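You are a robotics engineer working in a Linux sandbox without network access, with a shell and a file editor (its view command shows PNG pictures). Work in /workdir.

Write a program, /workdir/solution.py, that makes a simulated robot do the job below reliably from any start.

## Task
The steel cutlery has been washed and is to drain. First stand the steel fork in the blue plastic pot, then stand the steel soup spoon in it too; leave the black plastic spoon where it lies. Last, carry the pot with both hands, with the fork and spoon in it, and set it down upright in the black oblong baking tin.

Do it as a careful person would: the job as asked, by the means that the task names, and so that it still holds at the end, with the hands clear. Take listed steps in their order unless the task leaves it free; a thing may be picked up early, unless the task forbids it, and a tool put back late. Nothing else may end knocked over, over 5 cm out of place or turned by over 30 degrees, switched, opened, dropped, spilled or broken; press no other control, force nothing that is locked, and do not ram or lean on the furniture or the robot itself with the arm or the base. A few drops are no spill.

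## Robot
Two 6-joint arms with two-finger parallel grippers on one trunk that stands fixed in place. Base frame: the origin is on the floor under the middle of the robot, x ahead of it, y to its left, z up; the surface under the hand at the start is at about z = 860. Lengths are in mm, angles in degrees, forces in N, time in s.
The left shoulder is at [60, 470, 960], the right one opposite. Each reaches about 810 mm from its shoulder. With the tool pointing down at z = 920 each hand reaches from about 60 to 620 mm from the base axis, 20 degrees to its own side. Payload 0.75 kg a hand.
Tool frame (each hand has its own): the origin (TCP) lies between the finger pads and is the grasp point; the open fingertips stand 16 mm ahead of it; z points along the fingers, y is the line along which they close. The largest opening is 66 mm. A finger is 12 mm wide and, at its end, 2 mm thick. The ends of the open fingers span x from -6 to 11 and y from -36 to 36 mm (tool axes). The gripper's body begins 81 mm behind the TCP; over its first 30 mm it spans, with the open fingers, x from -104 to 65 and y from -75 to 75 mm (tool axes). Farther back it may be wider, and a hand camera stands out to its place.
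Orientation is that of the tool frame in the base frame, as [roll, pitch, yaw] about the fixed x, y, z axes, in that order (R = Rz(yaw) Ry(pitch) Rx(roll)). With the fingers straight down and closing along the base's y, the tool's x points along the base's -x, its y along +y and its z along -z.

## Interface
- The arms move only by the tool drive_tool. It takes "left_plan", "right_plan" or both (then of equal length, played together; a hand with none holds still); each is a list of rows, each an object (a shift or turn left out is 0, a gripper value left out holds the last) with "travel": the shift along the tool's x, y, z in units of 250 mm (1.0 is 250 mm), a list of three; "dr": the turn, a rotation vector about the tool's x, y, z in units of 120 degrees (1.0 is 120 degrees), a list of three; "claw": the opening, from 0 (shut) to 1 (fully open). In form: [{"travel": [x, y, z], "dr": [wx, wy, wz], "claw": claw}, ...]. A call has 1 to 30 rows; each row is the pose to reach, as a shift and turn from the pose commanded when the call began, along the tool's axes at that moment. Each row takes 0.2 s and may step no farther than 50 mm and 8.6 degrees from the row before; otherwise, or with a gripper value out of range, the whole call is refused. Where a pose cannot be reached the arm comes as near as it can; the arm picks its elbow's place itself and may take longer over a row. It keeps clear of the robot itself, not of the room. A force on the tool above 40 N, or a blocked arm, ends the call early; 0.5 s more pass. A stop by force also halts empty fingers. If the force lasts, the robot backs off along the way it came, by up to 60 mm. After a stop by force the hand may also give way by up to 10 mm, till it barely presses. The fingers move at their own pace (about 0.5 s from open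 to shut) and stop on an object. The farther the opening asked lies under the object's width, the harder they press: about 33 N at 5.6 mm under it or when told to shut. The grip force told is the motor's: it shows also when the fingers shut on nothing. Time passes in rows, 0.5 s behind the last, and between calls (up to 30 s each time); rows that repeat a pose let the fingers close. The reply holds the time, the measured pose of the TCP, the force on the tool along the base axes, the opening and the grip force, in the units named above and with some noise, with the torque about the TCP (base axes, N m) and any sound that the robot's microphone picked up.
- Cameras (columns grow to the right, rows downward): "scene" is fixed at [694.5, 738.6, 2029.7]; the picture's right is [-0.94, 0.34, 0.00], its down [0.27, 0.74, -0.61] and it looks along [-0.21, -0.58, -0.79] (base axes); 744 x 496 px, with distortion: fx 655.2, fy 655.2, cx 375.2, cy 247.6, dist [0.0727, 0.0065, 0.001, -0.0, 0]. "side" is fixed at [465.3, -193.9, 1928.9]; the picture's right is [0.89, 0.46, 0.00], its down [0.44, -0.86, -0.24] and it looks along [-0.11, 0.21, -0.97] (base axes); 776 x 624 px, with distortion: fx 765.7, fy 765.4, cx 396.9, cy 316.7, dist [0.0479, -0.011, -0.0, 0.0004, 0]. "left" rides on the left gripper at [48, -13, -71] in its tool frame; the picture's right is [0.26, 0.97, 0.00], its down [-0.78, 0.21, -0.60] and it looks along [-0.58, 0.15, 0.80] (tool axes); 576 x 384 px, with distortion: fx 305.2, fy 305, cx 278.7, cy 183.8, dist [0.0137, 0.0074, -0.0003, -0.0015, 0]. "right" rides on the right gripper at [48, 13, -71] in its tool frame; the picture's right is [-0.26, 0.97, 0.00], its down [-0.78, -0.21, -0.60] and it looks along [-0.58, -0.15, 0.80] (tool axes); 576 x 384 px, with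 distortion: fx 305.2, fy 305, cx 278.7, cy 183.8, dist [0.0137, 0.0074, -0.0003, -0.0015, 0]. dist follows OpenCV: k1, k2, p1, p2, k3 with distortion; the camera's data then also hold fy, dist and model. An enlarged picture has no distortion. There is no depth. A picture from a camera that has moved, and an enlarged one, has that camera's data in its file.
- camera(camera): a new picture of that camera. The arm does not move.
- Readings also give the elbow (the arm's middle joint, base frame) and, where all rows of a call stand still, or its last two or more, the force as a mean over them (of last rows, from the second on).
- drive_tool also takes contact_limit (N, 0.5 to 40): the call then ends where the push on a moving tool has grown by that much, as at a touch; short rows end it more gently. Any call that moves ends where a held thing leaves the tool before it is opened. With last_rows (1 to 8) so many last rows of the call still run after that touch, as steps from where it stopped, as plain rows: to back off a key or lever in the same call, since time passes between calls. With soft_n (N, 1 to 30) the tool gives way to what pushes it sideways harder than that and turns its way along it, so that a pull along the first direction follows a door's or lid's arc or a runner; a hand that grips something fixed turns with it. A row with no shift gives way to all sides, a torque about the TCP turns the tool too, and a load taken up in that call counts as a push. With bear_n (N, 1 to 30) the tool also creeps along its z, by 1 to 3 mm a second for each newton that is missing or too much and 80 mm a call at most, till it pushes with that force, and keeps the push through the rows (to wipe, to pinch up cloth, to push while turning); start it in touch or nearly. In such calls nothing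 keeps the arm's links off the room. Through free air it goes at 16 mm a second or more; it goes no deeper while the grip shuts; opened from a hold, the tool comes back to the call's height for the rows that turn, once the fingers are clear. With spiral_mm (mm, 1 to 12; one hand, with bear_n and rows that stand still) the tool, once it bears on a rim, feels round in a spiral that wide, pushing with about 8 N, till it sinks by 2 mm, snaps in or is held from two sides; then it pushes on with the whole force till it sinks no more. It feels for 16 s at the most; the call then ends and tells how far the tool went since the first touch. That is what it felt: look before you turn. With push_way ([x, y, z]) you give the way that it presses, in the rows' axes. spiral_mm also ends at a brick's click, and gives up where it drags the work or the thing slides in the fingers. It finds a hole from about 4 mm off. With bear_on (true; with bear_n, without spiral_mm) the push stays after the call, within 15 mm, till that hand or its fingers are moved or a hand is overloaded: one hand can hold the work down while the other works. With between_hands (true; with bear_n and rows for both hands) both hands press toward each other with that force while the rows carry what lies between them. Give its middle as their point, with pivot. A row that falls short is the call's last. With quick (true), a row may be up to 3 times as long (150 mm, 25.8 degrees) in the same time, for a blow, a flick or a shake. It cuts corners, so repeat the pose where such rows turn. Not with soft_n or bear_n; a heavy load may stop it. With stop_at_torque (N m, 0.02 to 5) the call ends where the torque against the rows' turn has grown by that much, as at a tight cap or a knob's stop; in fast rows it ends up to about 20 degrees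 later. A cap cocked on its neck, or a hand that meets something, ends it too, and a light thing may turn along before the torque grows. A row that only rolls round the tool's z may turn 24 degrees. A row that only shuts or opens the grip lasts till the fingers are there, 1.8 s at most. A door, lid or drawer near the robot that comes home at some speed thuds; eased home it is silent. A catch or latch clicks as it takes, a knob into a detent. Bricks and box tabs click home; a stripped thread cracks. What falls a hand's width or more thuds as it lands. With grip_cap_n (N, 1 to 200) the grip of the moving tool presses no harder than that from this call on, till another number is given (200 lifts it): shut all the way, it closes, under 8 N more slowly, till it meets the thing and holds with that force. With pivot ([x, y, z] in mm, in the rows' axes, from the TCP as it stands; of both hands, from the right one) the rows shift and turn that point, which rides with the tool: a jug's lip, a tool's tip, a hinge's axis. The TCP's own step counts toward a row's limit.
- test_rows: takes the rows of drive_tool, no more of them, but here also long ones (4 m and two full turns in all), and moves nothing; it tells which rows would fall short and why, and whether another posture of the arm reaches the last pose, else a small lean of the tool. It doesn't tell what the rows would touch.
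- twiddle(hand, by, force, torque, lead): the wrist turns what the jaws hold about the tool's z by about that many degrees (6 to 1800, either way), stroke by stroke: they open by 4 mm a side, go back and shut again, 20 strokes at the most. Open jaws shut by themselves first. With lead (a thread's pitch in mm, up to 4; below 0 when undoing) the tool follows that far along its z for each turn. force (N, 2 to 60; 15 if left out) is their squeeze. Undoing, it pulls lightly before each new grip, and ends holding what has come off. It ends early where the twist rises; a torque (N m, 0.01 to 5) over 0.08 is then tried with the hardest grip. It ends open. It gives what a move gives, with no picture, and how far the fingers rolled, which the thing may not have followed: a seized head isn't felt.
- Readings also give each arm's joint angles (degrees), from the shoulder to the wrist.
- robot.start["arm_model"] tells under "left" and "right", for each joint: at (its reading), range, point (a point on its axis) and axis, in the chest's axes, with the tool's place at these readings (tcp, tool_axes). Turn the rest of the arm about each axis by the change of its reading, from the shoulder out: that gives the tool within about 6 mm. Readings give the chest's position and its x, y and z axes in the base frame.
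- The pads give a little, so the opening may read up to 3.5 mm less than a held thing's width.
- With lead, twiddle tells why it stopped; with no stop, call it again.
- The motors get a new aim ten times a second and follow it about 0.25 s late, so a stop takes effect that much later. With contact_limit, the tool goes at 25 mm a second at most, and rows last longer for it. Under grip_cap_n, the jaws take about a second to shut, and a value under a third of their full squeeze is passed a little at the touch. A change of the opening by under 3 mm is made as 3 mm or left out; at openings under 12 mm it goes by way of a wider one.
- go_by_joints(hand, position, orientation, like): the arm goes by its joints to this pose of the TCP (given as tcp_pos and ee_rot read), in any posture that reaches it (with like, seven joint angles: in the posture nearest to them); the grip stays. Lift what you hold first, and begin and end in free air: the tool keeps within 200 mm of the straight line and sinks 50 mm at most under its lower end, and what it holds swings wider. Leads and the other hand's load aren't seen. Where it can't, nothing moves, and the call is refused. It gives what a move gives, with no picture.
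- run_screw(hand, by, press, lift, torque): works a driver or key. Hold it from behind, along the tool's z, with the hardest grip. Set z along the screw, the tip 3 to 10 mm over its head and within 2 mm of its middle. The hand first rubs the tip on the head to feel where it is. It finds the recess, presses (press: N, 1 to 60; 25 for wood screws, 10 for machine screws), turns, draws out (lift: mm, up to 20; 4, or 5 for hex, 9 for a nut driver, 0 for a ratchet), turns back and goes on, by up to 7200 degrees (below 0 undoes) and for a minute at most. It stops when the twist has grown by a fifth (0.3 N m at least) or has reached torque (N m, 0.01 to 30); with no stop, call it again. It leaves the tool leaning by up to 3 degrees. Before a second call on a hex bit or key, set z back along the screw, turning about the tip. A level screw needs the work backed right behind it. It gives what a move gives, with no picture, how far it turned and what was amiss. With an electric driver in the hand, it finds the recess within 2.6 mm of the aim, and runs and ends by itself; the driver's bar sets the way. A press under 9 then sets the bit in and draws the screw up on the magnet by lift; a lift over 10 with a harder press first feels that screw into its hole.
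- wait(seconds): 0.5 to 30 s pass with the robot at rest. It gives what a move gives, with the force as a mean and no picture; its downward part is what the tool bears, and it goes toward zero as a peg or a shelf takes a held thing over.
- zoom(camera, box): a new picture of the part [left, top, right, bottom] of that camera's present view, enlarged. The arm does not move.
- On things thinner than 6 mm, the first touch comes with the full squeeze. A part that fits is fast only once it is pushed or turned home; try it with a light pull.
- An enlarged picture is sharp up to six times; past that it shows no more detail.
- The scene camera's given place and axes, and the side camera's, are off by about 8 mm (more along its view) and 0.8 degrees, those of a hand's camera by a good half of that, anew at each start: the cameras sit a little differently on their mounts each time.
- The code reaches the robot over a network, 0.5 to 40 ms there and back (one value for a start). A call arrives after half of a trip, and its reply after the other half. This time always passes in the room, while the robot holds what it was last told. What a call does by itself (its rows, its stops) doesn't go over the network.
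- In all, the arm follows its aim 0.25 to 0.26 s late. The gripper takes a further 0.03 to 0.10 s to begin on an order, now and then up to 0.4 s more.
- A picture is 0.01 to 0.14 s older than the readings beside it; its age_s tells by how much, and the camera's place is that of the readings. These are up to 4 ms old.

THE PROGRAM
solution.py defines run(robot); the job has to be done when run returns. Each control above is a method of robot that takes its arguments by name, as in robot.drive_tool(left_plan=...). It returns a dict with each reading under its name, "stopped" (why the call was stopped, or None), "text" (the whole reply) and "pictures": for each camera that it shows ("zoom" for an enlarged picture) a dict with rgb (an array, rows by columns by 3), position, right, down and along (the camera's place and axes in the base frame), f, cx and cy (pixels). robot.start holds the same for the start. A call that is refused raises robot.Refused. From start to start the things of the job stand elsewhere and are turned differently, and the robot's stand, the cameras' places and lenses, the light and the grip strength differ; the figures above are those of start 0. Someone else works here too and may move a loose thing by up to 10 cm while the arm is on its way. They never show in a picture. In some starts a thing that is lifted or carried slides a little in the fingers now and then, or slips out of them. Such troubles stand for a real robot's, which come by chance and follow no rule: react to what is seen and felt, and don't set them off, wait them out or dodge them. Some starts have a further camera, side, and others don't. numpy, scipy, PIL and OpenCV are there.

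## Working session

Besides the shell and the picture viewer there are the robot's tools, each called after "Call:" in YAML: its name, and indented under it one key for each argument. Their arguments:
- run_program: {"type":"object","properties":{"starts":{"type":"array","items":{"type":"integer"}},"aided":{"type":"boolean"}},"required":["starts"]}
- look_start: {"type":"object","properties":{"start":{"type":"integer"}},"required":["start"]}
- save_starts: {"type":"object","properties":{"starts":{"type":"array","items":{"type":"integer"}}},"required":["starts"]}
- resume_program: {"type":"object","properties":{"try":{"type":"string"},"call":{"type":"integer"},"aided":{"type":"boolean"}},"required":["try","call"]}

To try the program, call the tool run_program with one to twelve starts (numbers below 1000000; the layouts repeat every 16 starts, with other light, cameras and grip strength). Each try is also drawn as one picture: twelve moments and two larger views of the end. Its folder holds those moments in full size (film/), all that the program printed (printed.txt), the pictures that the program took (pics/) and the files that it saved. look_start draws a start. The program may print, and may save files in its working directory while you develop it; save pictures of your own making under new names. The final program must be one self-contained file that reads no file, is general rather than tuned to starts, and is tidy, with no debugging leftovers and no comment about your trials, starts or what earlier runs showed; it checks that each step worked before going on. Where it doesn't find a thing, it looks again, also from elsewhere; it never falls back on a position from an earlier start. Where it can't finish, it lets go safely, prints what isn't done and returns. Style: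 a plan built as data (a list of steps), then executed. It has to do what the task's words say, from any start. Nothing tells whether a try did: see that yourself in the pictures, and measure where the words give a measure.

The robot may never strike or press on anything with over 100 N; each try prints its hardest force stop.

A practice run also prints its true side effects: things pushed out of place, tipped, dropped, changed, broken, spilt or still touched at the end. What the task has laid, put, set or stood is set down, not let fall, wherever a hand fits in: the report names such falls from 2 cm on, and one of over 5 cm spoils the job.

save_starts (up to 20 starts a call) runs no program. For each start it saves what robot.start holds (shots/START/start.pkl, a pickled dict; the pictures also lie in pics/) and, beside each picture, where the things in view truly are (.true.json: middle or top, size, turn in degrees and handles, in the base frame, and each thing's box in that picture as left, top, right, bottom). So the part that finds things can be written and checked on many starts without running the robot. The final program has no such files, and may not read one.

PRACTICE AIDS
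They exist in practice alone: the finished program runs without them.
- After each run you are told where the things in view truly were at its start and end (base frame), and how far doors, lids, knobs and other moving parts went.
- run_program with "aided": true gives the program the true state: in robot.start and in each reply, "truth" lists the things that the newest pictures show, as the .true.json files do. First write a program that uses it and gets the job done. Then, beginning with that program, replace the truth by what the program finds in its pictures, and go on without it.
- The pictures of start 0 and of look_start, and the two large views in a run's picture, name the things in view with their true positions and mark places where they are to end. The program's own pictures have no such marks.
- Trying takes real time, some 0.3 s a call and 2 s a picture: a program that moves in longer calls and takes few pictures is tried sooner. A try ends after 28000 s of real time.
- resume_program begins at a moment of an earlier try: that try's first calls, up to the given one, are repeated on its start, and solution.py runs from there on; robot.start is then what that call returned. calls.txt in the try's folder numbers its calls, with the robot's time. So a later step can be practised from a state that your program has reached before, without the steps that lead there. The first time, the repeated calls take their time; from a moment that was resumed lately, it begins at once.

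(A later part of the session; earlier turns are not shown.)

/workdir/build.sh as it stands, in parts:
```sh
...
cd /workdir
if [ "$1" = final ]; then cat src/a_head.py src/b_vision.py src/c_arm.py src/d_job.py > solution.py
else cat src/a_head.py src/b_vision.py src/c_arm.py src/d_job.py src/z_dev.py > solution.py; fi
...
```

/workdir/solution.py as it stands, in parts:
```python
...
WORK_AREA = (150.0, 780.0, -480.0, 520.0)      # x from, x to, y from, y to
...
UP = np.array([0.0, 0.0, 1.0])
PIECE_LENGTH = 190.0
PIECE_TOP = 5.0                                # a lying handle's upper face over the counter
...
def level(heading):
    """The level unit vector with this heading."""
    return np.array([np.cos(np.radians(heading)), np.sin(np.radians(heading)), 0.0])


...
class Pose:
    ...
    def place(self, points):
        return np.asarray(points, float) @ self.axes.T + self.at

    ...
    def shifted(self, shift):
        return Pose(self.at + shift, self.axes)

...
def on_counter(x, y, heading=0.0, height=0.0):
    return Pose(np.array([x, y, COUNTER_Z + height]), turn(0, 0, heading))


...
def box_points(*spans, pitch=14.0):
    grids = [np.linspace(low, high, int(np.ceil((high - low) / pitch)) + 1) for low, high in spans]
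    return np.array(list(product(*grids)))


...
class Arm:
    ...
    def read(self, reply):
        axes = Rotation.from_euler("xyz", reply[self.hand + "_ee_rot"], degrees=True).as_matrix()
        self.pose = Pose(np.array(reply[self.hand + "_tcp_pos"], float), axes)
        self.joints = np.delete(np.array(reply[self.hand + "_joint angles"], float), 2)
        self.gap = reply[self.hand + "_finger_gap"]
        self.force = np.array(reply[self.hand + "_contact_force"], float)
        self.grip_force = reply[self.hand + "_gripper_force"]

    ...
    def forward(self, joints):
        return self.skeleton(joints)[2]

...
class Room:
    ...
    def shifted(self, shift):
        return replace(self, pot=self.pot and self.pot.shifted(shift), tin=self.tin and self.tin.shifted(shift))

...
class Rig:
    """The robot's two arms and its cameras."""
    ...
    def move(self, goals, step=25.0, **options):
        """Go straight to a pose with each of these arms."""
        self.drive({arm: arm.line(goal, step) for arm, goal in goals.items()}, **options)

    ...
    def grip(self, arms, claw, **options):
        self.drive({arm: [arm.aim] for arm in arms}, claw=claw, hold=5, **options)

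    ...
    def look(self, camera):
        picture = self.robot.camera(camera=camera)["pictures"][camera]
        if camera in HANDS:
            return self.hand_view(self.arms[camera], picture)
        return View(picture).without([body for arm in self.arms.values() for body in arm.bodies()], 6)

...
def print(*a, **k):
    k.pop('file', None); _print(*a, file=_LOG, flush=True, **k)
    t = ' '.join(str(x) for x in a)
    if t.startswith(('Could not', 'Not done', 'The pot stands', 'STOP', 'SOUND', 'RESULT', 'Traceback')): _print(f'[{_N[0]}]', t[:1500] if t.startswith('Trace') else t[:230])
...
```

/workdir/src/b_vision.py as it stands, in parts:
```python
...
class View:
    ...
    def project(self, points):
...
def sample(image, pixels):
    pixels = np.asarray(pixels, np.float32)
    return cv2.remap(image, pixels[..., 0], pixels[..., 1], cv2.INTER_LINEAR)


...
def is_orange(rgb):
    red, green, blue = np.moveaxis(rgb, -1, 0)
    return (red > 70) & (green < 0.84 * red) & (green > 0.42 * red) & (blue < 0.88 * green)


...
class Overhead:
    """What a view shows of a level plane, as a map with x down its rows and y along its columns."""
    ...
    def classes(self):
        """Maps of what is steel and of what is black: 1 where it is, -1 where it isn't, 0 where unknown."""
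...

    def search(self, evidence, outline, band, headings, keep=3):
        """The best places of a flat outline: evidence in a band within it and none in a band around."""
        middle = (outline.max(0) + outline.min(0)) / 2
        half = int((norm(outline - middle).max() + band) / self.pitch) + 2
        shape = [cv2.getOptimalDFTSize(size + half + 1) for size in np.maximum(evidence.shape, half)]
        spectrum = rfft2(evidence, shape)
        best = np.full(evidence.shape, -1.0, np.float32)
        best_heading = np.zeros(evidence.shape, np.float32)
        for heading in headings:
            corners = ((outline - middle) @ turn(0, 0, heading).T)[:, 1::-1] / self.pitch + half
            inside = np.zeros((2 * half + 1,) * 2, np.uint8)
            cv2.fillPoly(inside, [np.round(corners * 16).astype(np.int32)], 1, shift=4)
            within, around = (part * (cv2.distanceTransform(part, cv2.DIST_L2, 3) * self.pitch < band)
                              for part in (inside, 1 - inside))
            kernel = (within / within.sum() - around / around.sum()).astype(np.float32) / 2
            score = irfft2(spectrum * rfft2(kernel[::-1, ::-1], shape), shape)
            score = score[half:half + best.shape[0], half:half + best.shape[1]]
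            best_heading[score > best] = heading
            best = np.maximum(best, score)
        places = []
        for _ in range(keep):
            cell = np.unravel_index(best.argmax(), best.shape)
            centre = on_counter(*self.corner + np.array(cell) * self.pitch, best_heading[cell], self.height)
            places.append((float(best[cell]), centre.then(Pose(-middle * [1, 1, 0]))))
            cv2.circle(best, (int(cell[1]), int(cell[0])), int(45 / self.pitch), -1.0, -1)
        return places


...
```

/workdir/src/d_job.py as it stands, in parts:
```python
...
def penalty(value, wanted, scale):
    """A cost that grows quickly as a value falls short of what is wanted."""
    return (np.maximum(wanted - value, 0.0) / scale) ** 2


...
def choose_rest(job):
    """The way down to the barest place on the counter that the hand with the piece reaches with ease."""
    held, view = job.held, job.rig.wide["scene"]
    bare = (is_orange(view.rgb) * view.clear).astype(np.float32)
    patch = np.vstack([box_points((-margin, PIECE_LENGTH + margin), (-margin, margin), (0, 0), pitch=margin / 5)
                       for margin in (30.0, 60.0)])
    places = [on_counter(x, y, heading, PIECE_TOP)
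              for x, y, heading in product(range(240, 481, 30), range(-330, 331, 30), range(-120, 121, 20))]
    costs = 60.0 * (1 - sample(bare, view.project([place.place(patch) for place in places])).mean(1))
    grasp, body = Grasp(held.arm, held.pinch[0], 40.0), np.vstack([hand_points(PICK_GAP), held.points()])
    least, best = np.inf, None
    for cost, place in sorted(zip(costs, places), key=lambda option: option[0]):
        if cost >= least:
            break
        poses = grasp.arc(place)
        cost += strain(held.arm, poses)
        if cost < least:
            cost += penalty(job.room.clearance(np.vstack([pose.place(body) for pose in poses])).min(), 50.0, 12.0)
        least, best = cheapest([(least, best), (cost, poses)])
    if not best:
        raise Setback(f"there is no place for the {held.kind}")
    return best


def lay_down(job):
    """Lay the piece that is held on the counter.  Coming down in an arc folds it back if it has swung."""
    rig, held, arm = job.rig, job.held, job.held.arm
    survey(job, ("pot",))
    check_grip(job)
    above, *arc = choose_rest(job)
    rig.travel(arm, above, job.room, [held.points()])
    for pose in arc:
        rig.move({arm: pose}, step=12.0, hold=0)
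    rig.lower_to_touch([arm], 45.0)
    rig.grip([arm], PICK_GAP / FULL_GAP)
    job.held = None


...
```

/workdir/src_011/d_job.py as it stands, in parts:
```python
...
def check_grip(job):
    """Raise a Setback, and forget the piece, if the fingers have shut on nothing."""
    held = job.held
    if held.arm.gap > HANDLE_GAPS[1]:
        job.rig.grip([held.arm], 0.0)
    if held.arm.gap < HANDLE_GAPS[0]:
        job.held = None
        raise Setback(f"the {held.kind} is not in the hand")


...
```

View /workdir/tmp/a.png

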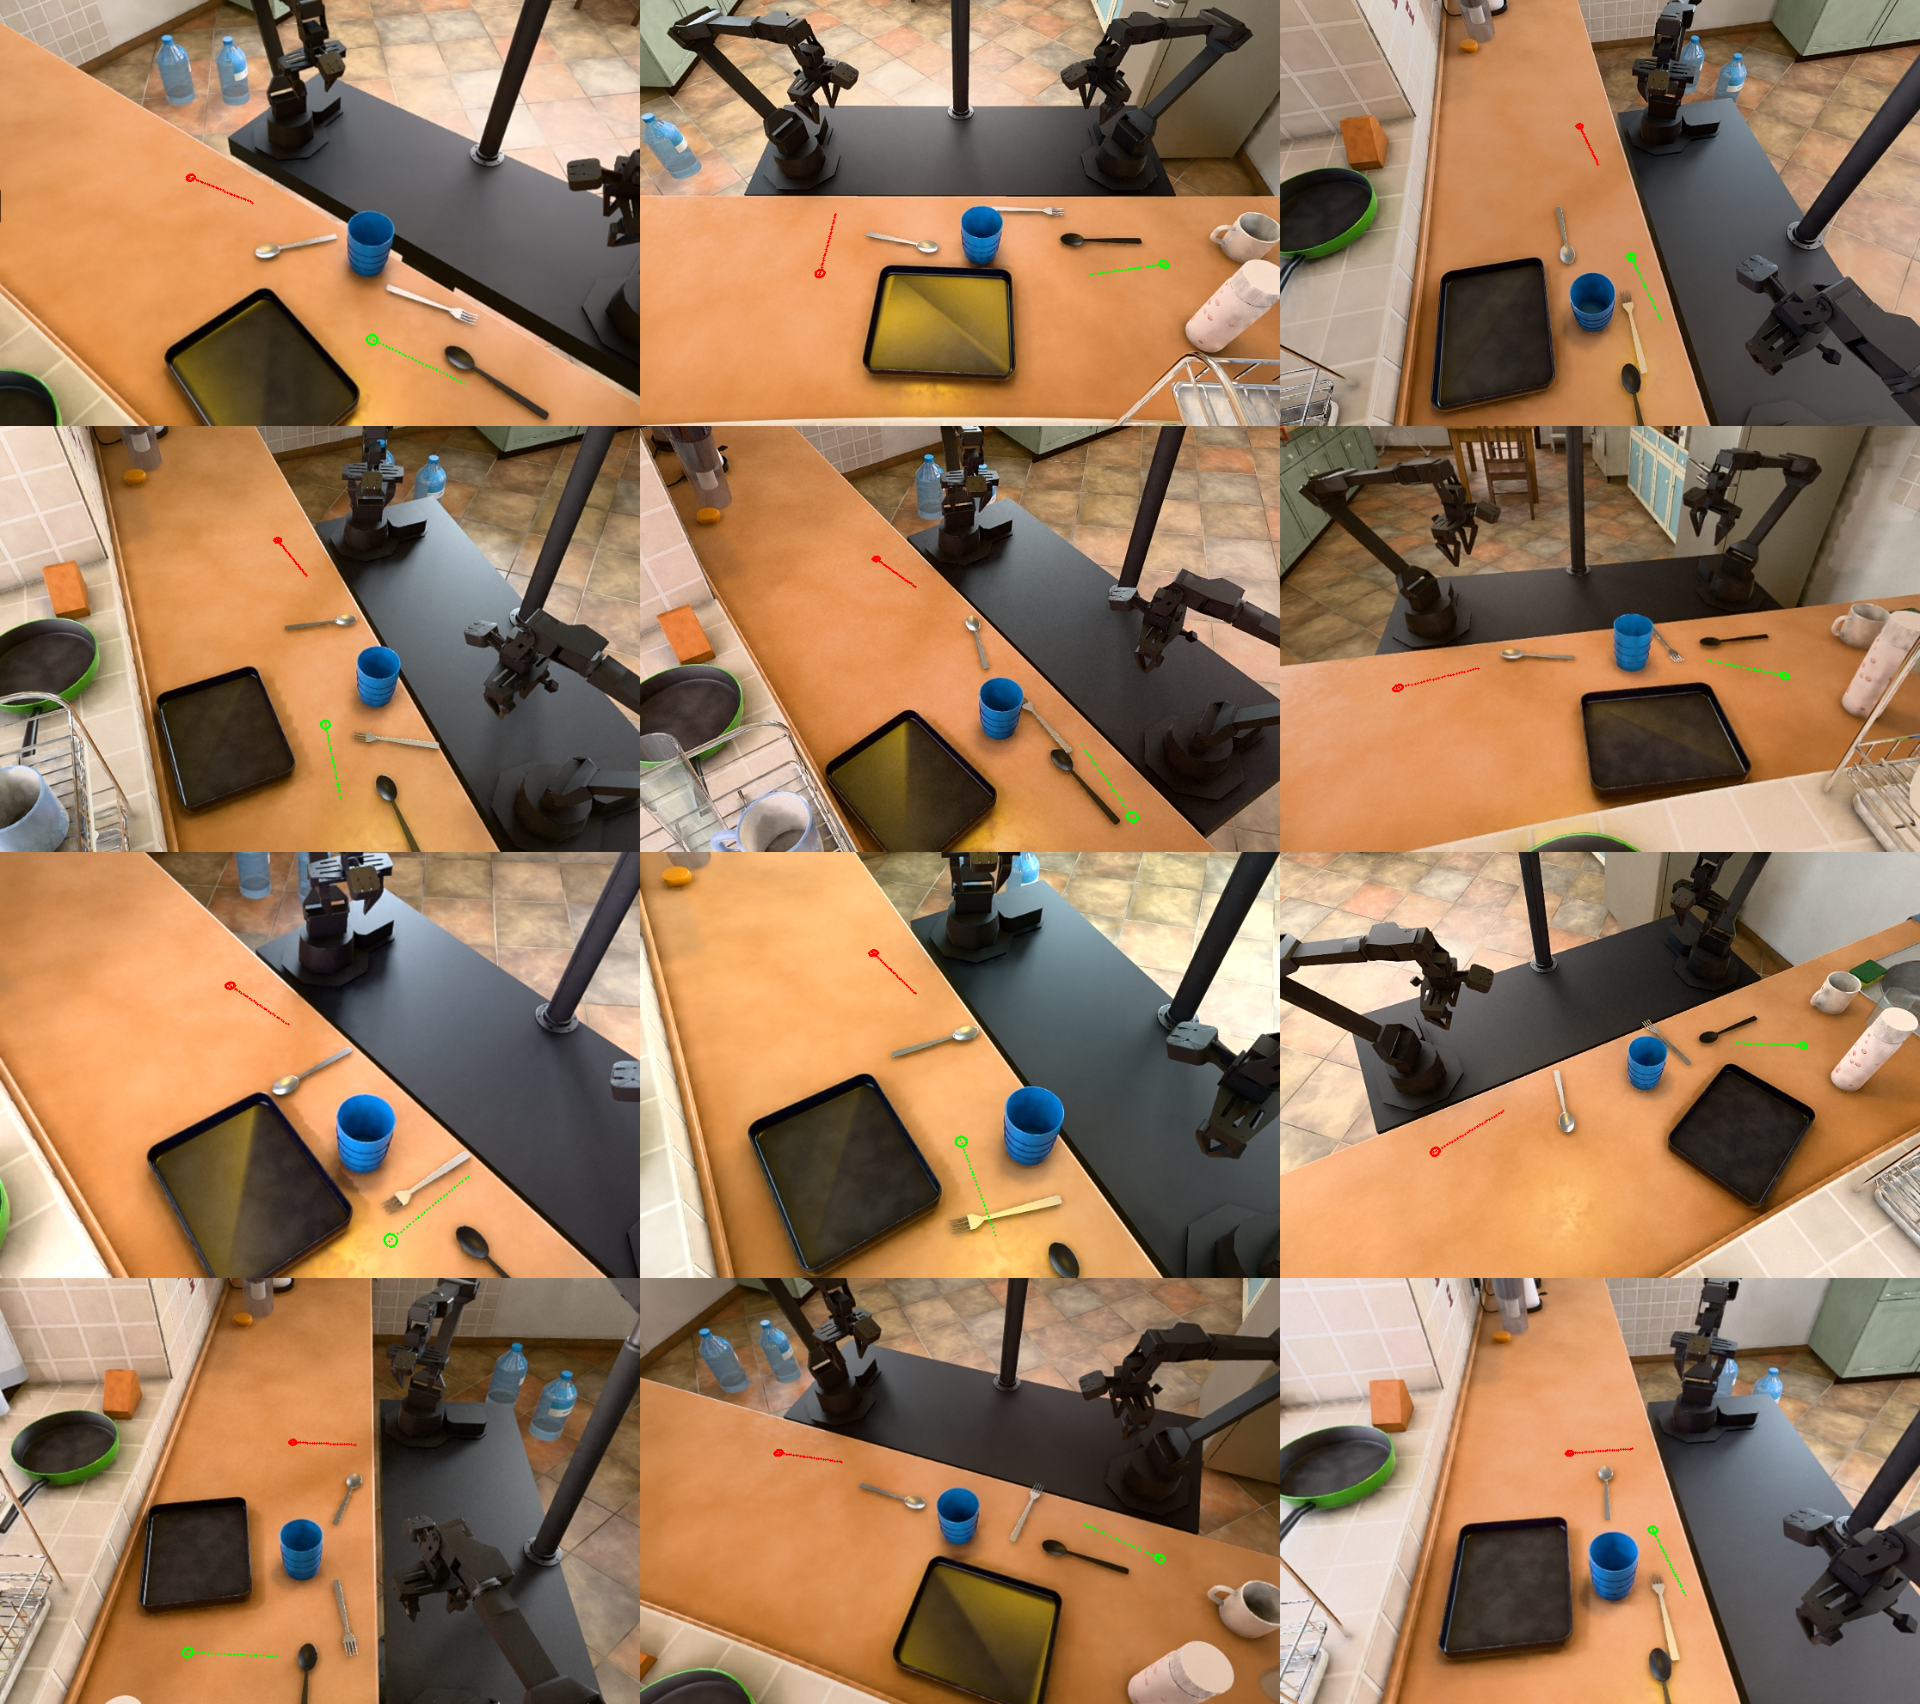

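```bash
cd /workdir && python3 - <<'E'
p='src/d_job.py'; s=open(p).read()
def rep(a,b):
    global s
    assert a in s,a
    s=s.replace(a,b,1)
rep('''    held, view = job.held, job.rig.wide["scene"]
    bare = (is_orange(view.rgb) * view.clear).astype(np.float32)
''','''    held = job.held
''')
rep('''    places = [on_counter(x, y, heading, PIECE_TOP)
              for x, y, heading in product(range(240, 481, 30), range(-330, 331, 30), range(-120, 121, 20))]
    costs = 60.0 * (1 - sample(bare, view.project([place.place(patch) for place in places])).mean(1))
''','''    places = [on_counter(x, y, heading, PIECE_TOP).shifted(-level(heading) * PIECE_LENGTH / 2)
              for x, y, heading in product(range(280, 491, 30), range(-300, 301, 30), range(-120, 121, 20))]
    bare = Overhead(job.rig.wide["scene"], WORK_AREA, 0.0, 2.0).bare_at([place.place(patch) for place in places])
    costs = 80.0 * (1 - bare.mean(1))
''')
open(p,'w').write(s)
p='src/b_vision.py'; s=open(p).read()
rep('''    def search(self,''','''    def bare_at(self, points):
        """1 for each point where the counter is seen with nothing on it, else 0."""
        bare = is_orange(self.rgb) & (np.maximum(*self.classes()) < 0)
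        return sample(bare.astype(np.float32), (np.array(points)[..., :2] - self.corner)[..., ::-1] / self.pitch)

    def search(self,''')
open(p,'w').write(s)
E
python3 tmp/tp4.py
cat > src/z_inj.py <<'E'

# ---- swing injection (dev only)
_pick = pick_up
_count = Counter()
def pick_up(job, kind):
    _pick(job, kind)
    _count[kind] += 1
    h = _INJ.get(kind, [])
    if _count[kind] <= len(h):
        arm = job.held.arm; rig = job.rig
        rig.move({arm: arm.forward(arm.aim).shifted((h[_count[kind] - 1] - 70) * UP)}, step=12.0)
        rig.grip([arm], 0.0, grip_cap_n=1.5); rig.grip([arm], 0.0)
        rig.grip([arm], 0.0, grip_cap_n=200)
        print('INJECTED', arm.gap); rig.look(arm.hand)
PLAN = [replace(s, act=pick_up) if s.act is _pick else s for s in PLAN[:4]]
_move = Rig.move
def _move2(self, goals, *a, **k):
    _move(self, goals, *a, **k)
    if _sys._getframe(1).f_code.co_name == 'lay_down': self.look(next(iter(goals)).hand)
Rig.move = _move2
E
./build.sh && echo "_INJ = {'fork': [170, 100], 'spoon': [130, 65]}" >> solution.py && cat src/z_inj.py >> solution.py
```

```text
015_start3 left [383.5 183.6 865. ] -80 strain 1.6 52.0 0.3s left 42 10
015_start3 right [ 335. -300.  865.] 0 strain 0.0 122.0 0.1s right 42 10
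015_start6 left [417.2 331.1 865. ] -40 strain 0.0 49.0 0.2s left 42 10
015_start6 right [ 400.7 -267.5  865. ] -20 strain 0.0 60.0 0.3s right 42 0
015_start10 left [263.5 213.6 865. ] -80 strain 0.0 43.0 0.3s left 42 20
015_start10 right [ 293.5 -206.4  865. ] -80 strain 0.0 195.0 0.9s right 35 -10
015_start11 left [446.5 333.6 865. ] -100 strain 0.0 61.0 0.1s left 42 10
015_start11 right [ 310.7 -267.5  865. ] -20 strain 0.0 200.0 0.3s right 42 0
015_start12 left [250.7 237.5 865. ] 20 strain 0.0 33.0 0.4s left 35 10
015_start12 right [ 293.5 -206.4  865. ] -80 strain 0.0 200.0 1.0s right 42 10
015_start13 left [395. 300. 865.] 0 strain 0.0 96.0 0.2s left 42 10
015_start13 right [ 292.5 -382.3  865. ] 60 strain 0.0 63.0 0.3s right 42 10
012_start4 left [245. 150. 865.] 0 strain 0.0 42.0 0.2s left 42 10
012_start4 right [ 275. -300.  865.] 0 strain 0.0 78.0 0.2s right 42 10
012_start5 left [386.5 243.6 865. ] -100 strain 0.0 47.0 0.2s left 42 10
012_start5 right [ 275. -300.  865.] 0 strain 0.0 142.0 0.4s right 42 0
012_start7 left [417.5 382.3 865. ] -120 strain 0.0 54.0 0.3s left 42 10
012_start7 right [ 280.7 -267.5  865. ] -20 strain 0.0 186.0 0.2s right 42 10
011_start1 left [370.7 267.5 865. ] 20 strain 0.0 38.0 0.2s left 42 10
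011_start1 right [ 323.5 -393.6  865. ] 80 strain 0.0 138.0 0.5s right 49 0
011_start8 left [263.5 393.6 865. ] -80 strain 0.0 47.0 0.2s left 42 10
011_start8 right [ 352.5 -382.3  865. ] 60 strain 0.0 138.0 0.3s right 42 0
011_start9 left [237.2 118.9 865. ] 40 strain 0.0 40.0 0.3s left 42 20
011_start9 right [ 357.2 -361.1  865. ] 40 strain 0.0 108.0 0.6s right 49 0
1757 solution.py
```

View /workdir/tmp/a.png

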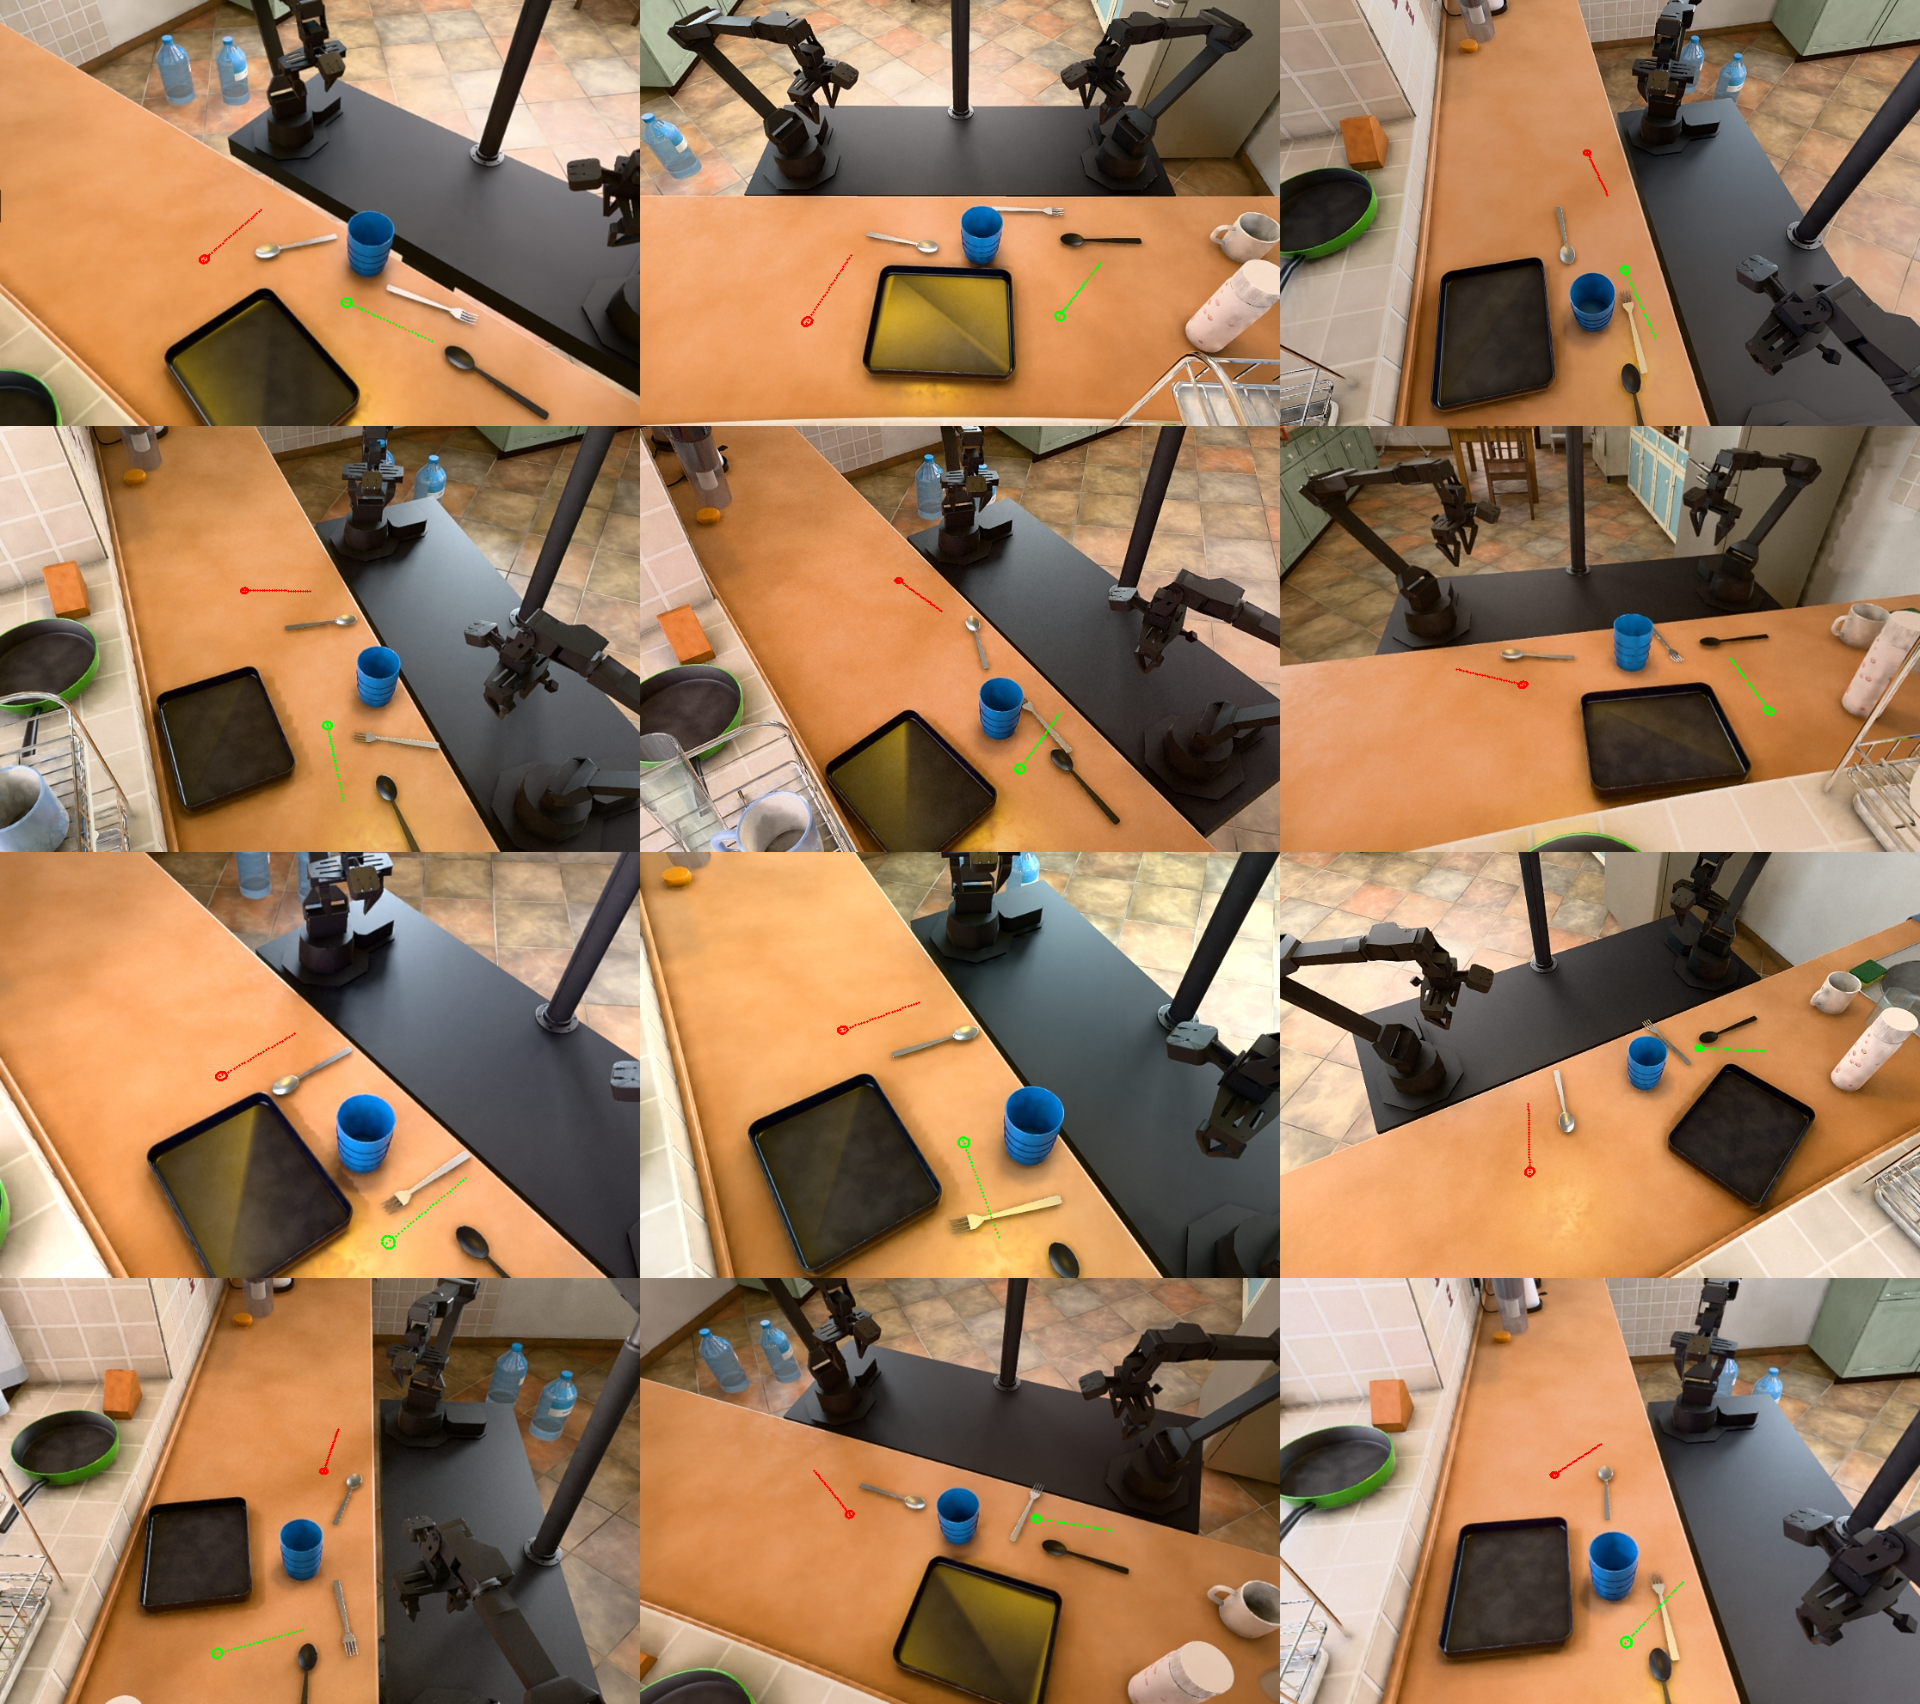

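```bash
cd /workdir && python3 - <<'E'
p='src/d_job.py'; s=open(p).read()
def rep(a,b):
    global s
    assert a in s,a
    s=s.replace(a,b,1)
rep('''    patch = np.vstack([box_points((-margin, PIECE_LENGTH + margin), (-margin, margin), (0, 0), pitch=margin / 5)
                       for margin in (30.0, 60.0)])
''','')
rep('''    bare = Overhead(job.rig.wide["scene"], WORK_AREA, 0.0, 2.0).bare_at([place.place(patch) for place in places])
    costs = 80.0 * (1 - bare.mean(1))
''','''    lines = [place.place(box_points((0, PIECE_LENGTH + 15.0), (0, 0), (0, 0), pitch=8)) for place in places]
    costs = penalty(Overhead(job.rig.wide["scene"], WORK_AREA, 0.0, 2.0).room_at(lines).min(1), 60.0, 11.0)
''')
open(p,'w').write(s)
p='src/b_vision.py'; s=open(p).read()
a=s.index('    def bare_at('); b=s.index('    def search(self,')
s=s[:a]+'''    def room_at(self, points):
        """How far the bare counter reaches round each point."""
        bare = (is_orange(self.rgb) & (np.maximum(*self.classes()) < 0)).astype(np.uint8)
        room = cv2.distanceTransform(cv2.morphologyEx(bare, cv2.MORPH_CLOSE, np.ones((3, 3))), cv2.DIST_L2, 3)
        return self.pitch * sample(room, (np.array(points)[..., :2] - self.corner)[..., ::-1] / self.pitch)

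'''+s[b:]
open(p,'w').write(s)
E
python3 tmp/tp4.py | cut -c1-100
./build.sh && echo "_INJ = {'fork': [170, 100], 'spoon': [130, 65]}" >> solution.py && cat src/z_inj.py >> solution.py; python3 -c "
import cv2; im=cv2.imread('tmp/a.png'); cv2.imwrite('tmp/a.png',cv2.resize(im,None,fx=.6,fy=.6,interpolation=cv2.INTER_AREA))"
```

```text
015_start3 left [443.5 273.6 865. ] -80 strain 1.0 39.0 0.2s left 42 10
015_start3 right [ 335. -300.  865.] 0 strain 0.0 122.0 0.1s right 42 10
015_start6 left [417.2 361.1 865. ] -40 strain 0.0 71.0 0.2s left 42 10
015_start6 right [ 365. -300.  865.] 0 strain 0.0 99.0 0.3s right 42 0
015_start10 left [262.5  52.3 865. ] -60 strain 7.3 28.0 0.2s left 42 10
015_start10 right [ 293.5 -206.4  865. ] -80 strain 0.0 195.0 0.9s right 35 -10
015_start11 left [446.5 333.6 865. ] -100 strain 0.0 61.0 0.2s left 42 10
015_start11 right [ 292.5 -217.7  865. ] -60 strain 0.0 174.0 0.4s right 42 0
015_start12 left [443.5 363.6 865. ] -80 strain 0.0 24.0 0.3s left 42 10
015_start12 right [ 293.5 -206.4  865. ] -80 strain 0.0 200.0 1.0s right 42 10
015_start13 left [395. 300. 865.] 0 strain 0.0 96.0 0.2s left 42 10
015_start13 right [ 292.5 -382.3  865. ] 60 strain 0.0 63.0 0.3s right 42 10
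012_start4 left [215. 150. 865.] 0 strain 0.0 46.0 0.2s left 42 10
012_start4 right [ 275. -300.  865.] 0 strain 0.0 78.0 0.2s right 42 10
012_start5 left [387.5 142.3 865. ] -120 strain 2.7 21.0 0.3s left 35 20
012_start5 right [ 280.7 -267.5  865. ] -20 strain 0.0 160.0 0.4s right 42 0
012_start7 left [417.5 382.3 865. ] -120 strain 0.0 54.0 0.3s left 42 10
012_start7 right [ 280.7 -267.5  865. ] -20 strain 0.0 186.0 0.3s right 42 10
011_start1 left [400.7 267.5 865. ] 20 strain 0.0 31.0 0.2s left 42 10
011_start1 right [ 292.5 -382.3  865. ] 60 strain 0.0 120.0 0.6s right 49 0
011_start8 left [413.5 206.4 865. ] 80 strain 0.0 31.0 0.2s left 42 10
011_start8 right [ 352.5 -382.3  865. ] 60 strain 0.0 138.0 0.3s right 42 0
011_start9 left [395. 270. 865.] 0 strain 0.0 25.0 0.2s left 42 10
011_start9 right [ 357.2 -361.1  865. ] 40 strain 0.0 108.0 0.6s right 49 0
1756 solution.py
```

View /workdir/tmp/a.png

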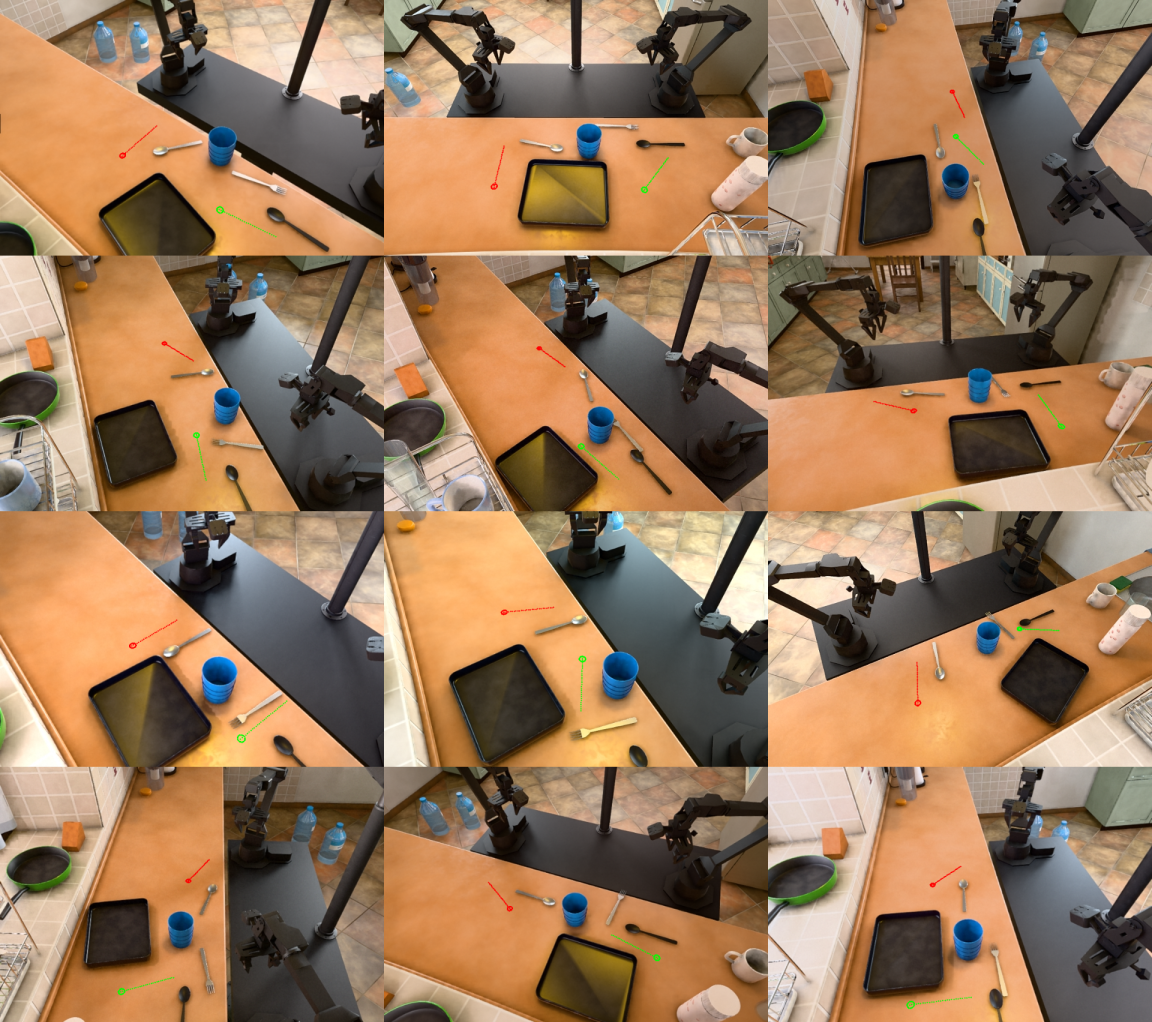

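Call:
run_program:
  starts: [0,12]
  aided: true

```text
start 0: the program ran to its end; ended at 578 s after 446 calls; force stops 0; side effects: none; picture: runs/016_start0/film.png
truly, at the start (base frame, mm): fork middle [294.0, 180.0, 863.0], turned -90.0 degrees; cutlery pot middle [372.0, 57.0, 918.0], turned -92.0 degrees; soup spoon middle [368.0, -143.0, 863.0], turned -97.0 degrees; pie tin middle [631.0, 47.0, 877.0], turned 99.0 degrees; salad spoon middle [324.0, 350.0, 863.0], turned -90.0 degrees
truly, at the end (base frame, mm): fork middle [392.0, 61.0, 942.0], turned 169.0 degrees; cutlery pot middle [372.0, 57.0, 918.0], turned -92.0 degrees; soup spoon middle [385.0, 65.0, 944.0], turned -154.0 degrees; pie tin middle [631.0, 47.0, 877.0], turned 99.0 degrees; salad spoon middle [323.0, 350.0, 863.0], turned -88.0 degrees
truly, parts that move: cutlery drawer slides from 0 (shut) to 351 (open) mm: 0 at the start, 0 to 0 on the way, 0 at the end
[42] STOP time: 59.6 | left_tcp_pos: [293.8, 241.8, 1049.9] | left_ee_rot: [179.6, 9.9, 90.5] | left_contact_force: [5.3, -2.3, 4.4] | left_mean force: [4.07, -4.24, -2.41] | left_wrist_torque: [0.33, 0.28, -0.11] | left_finger_gap: 0.
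[42] Could not stand the fork in the pot: stopped in row 7 (left hand): the held thing left the tool; the commanded pose is now the measured one.
[50] Could not stand the fork in the pot: the fork lies beside the pot.
[97] Could not stand the fork in the pot: the fork has swung in the fingers.
[134] Could not stand the fork in the pot: this grip on the fork will not do.
[250] Could not stand the spoon in the pot: the spoon has swung in the fingers.
[288] Could not stand the spoon in the pot: this grip on the spoon will not do.
[336] Could not stand the spoon in the pot: the right hand cannot reach that far.
[374] Could not stand the spoon in the pot: this grip on the spoon will not do.
[446] The pot stands in the tin with the fork and the spoon in it.

start 12: the program ran to its end; ended at 564 s after 446 calls; force stops 0; side effects: none; picture: runs/016_start12/film.png
truly, at the start (base frame, mm): fork middle [294.0, 230.0, 863.0], turned -90.0 degrees; cutlery pot middle [381.0, 177.0, 918.0], turned -123.0 degrees; soup spoon middle [271.0, -64.0, 863.0], turned -112.0 degrees; pie tin middle [632.0, 204.0, 877.0], turned -82.0 degrees; salad spoon middle [324.0, 400.0, 863.0], turned -90.0 degrees
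truly, at the end (base frame, mm): fork middle [404.0, 173.0, 949.0], turned 168.0 degrees; cutlery pot middle [381.0, 177.0, 918.0], turned -124.0 degrees; soup spoon middle [397.0, 166.0, 943.0], turned 168.0 degrees; pie tin middle [632.0, 204.0, 877.0], turned -82.0 degrees; salad spoon middle [324.0, 400.0, 863.0], turned -90.0 degrees
truly, parts that move: cutlery drawer slides from 0 (shut) to 351 (open) mm: 0 at the start, 0 to 0 on the way, 0 at the end; utensil drawer slides from 0 (shut) to 351 (open) mm: 0 at the start, 0 to 0 on the way, 0 at the end
[35] STOP time: 43.2 | left_tcp_pos: [293.3, 285.1, 938.7] | left_ee_rot: [179.9, 10.1, 90.7] | left_contact_force: [4.2, -1.5, 3.1] | left_wrist_torque: [0.2, 0.27, -0.07] | left_finger_gap: 0.0 | left_gripper_force: 22.8 | left_joint
[35] Could not pick up the fork: stopped in row 7 (left hand): the held thing left the tool; the commanded pose is now the measured one.
[36] Could not stand the fork in the pot: the fork is not in the hand.
[77] Could not stand the fork in the pot: the fork has swung in the fingers.
[92] STOP time: 115.4 | left_tcp_pos: [313.5, 259.4, 981.8] | left_ee_rot: [-179.4, 40.0, -159.7] | left_contact_force: [0.1, 1.5, 0.7] | left_wrist_torque: [-0.1, 0.09, -0.04] | left_finger_gap: 0.0 | left_gripper_force: 9.7 | left_jo
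[92] Could not stand the fork in the pot: stopped in row 4 (left hand): the held thing left the tool; the commanded pose is now the measured one.
[93] Could not stand the fork in the pot: the fork is not in the hand.
[124] STOP time: 156.7 | left_tcp_pos: [286.6, 263.8, 977.8] | left_ee_rot: [-179.9, 20.2, -158.9] | left_contact_force: [1.0, -0.5, 2.2] | left_wrist_torque: [0.23, 0.28, 0.16] | left_finger_gap: 0.0 | left_gripper_force: 23.3 | left_j
[124] Could not pick up the fork: stopped in row 5 (left hand): the held thing left the tool; the commanded pose is now the measured one.
[125] Could not stand the fork in the pot: the fork is not in the hand.
[154] STOP time: 194.5 | left_tcp_pos: [272.0, 255.4, 946.7] | left_ee_rot: [179.9, 9.9, -157.5] | left_contact_force: [2.5, -2.0, 2.5] | left_wrist_torque: [0.18, 0.28, 0.13] | left_finger_gap: 0.0 | left_gripper_force: 22.5 | left_joi
[154] Could not pick up the fork: stopped in row 8 (left hand): the held thing left the tool; the commanded pose is now the measured one.
[155] Could not stand the fork in the pot: the fork is not in the hand.
[264] Could not stand the spoon in the pot: the spoon has swung in the fingers.
[297] Could not stand the spoon in the pot: this grip on the spoon will not do.
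[339] Could not stand the spoon in the pot: the spoon has swung in the fingers.
[374] Could not stand the spoon in the pot: this grip on the spoon will not do.
[446] The pot stands in the tin with the fork and the spoon in it.
```

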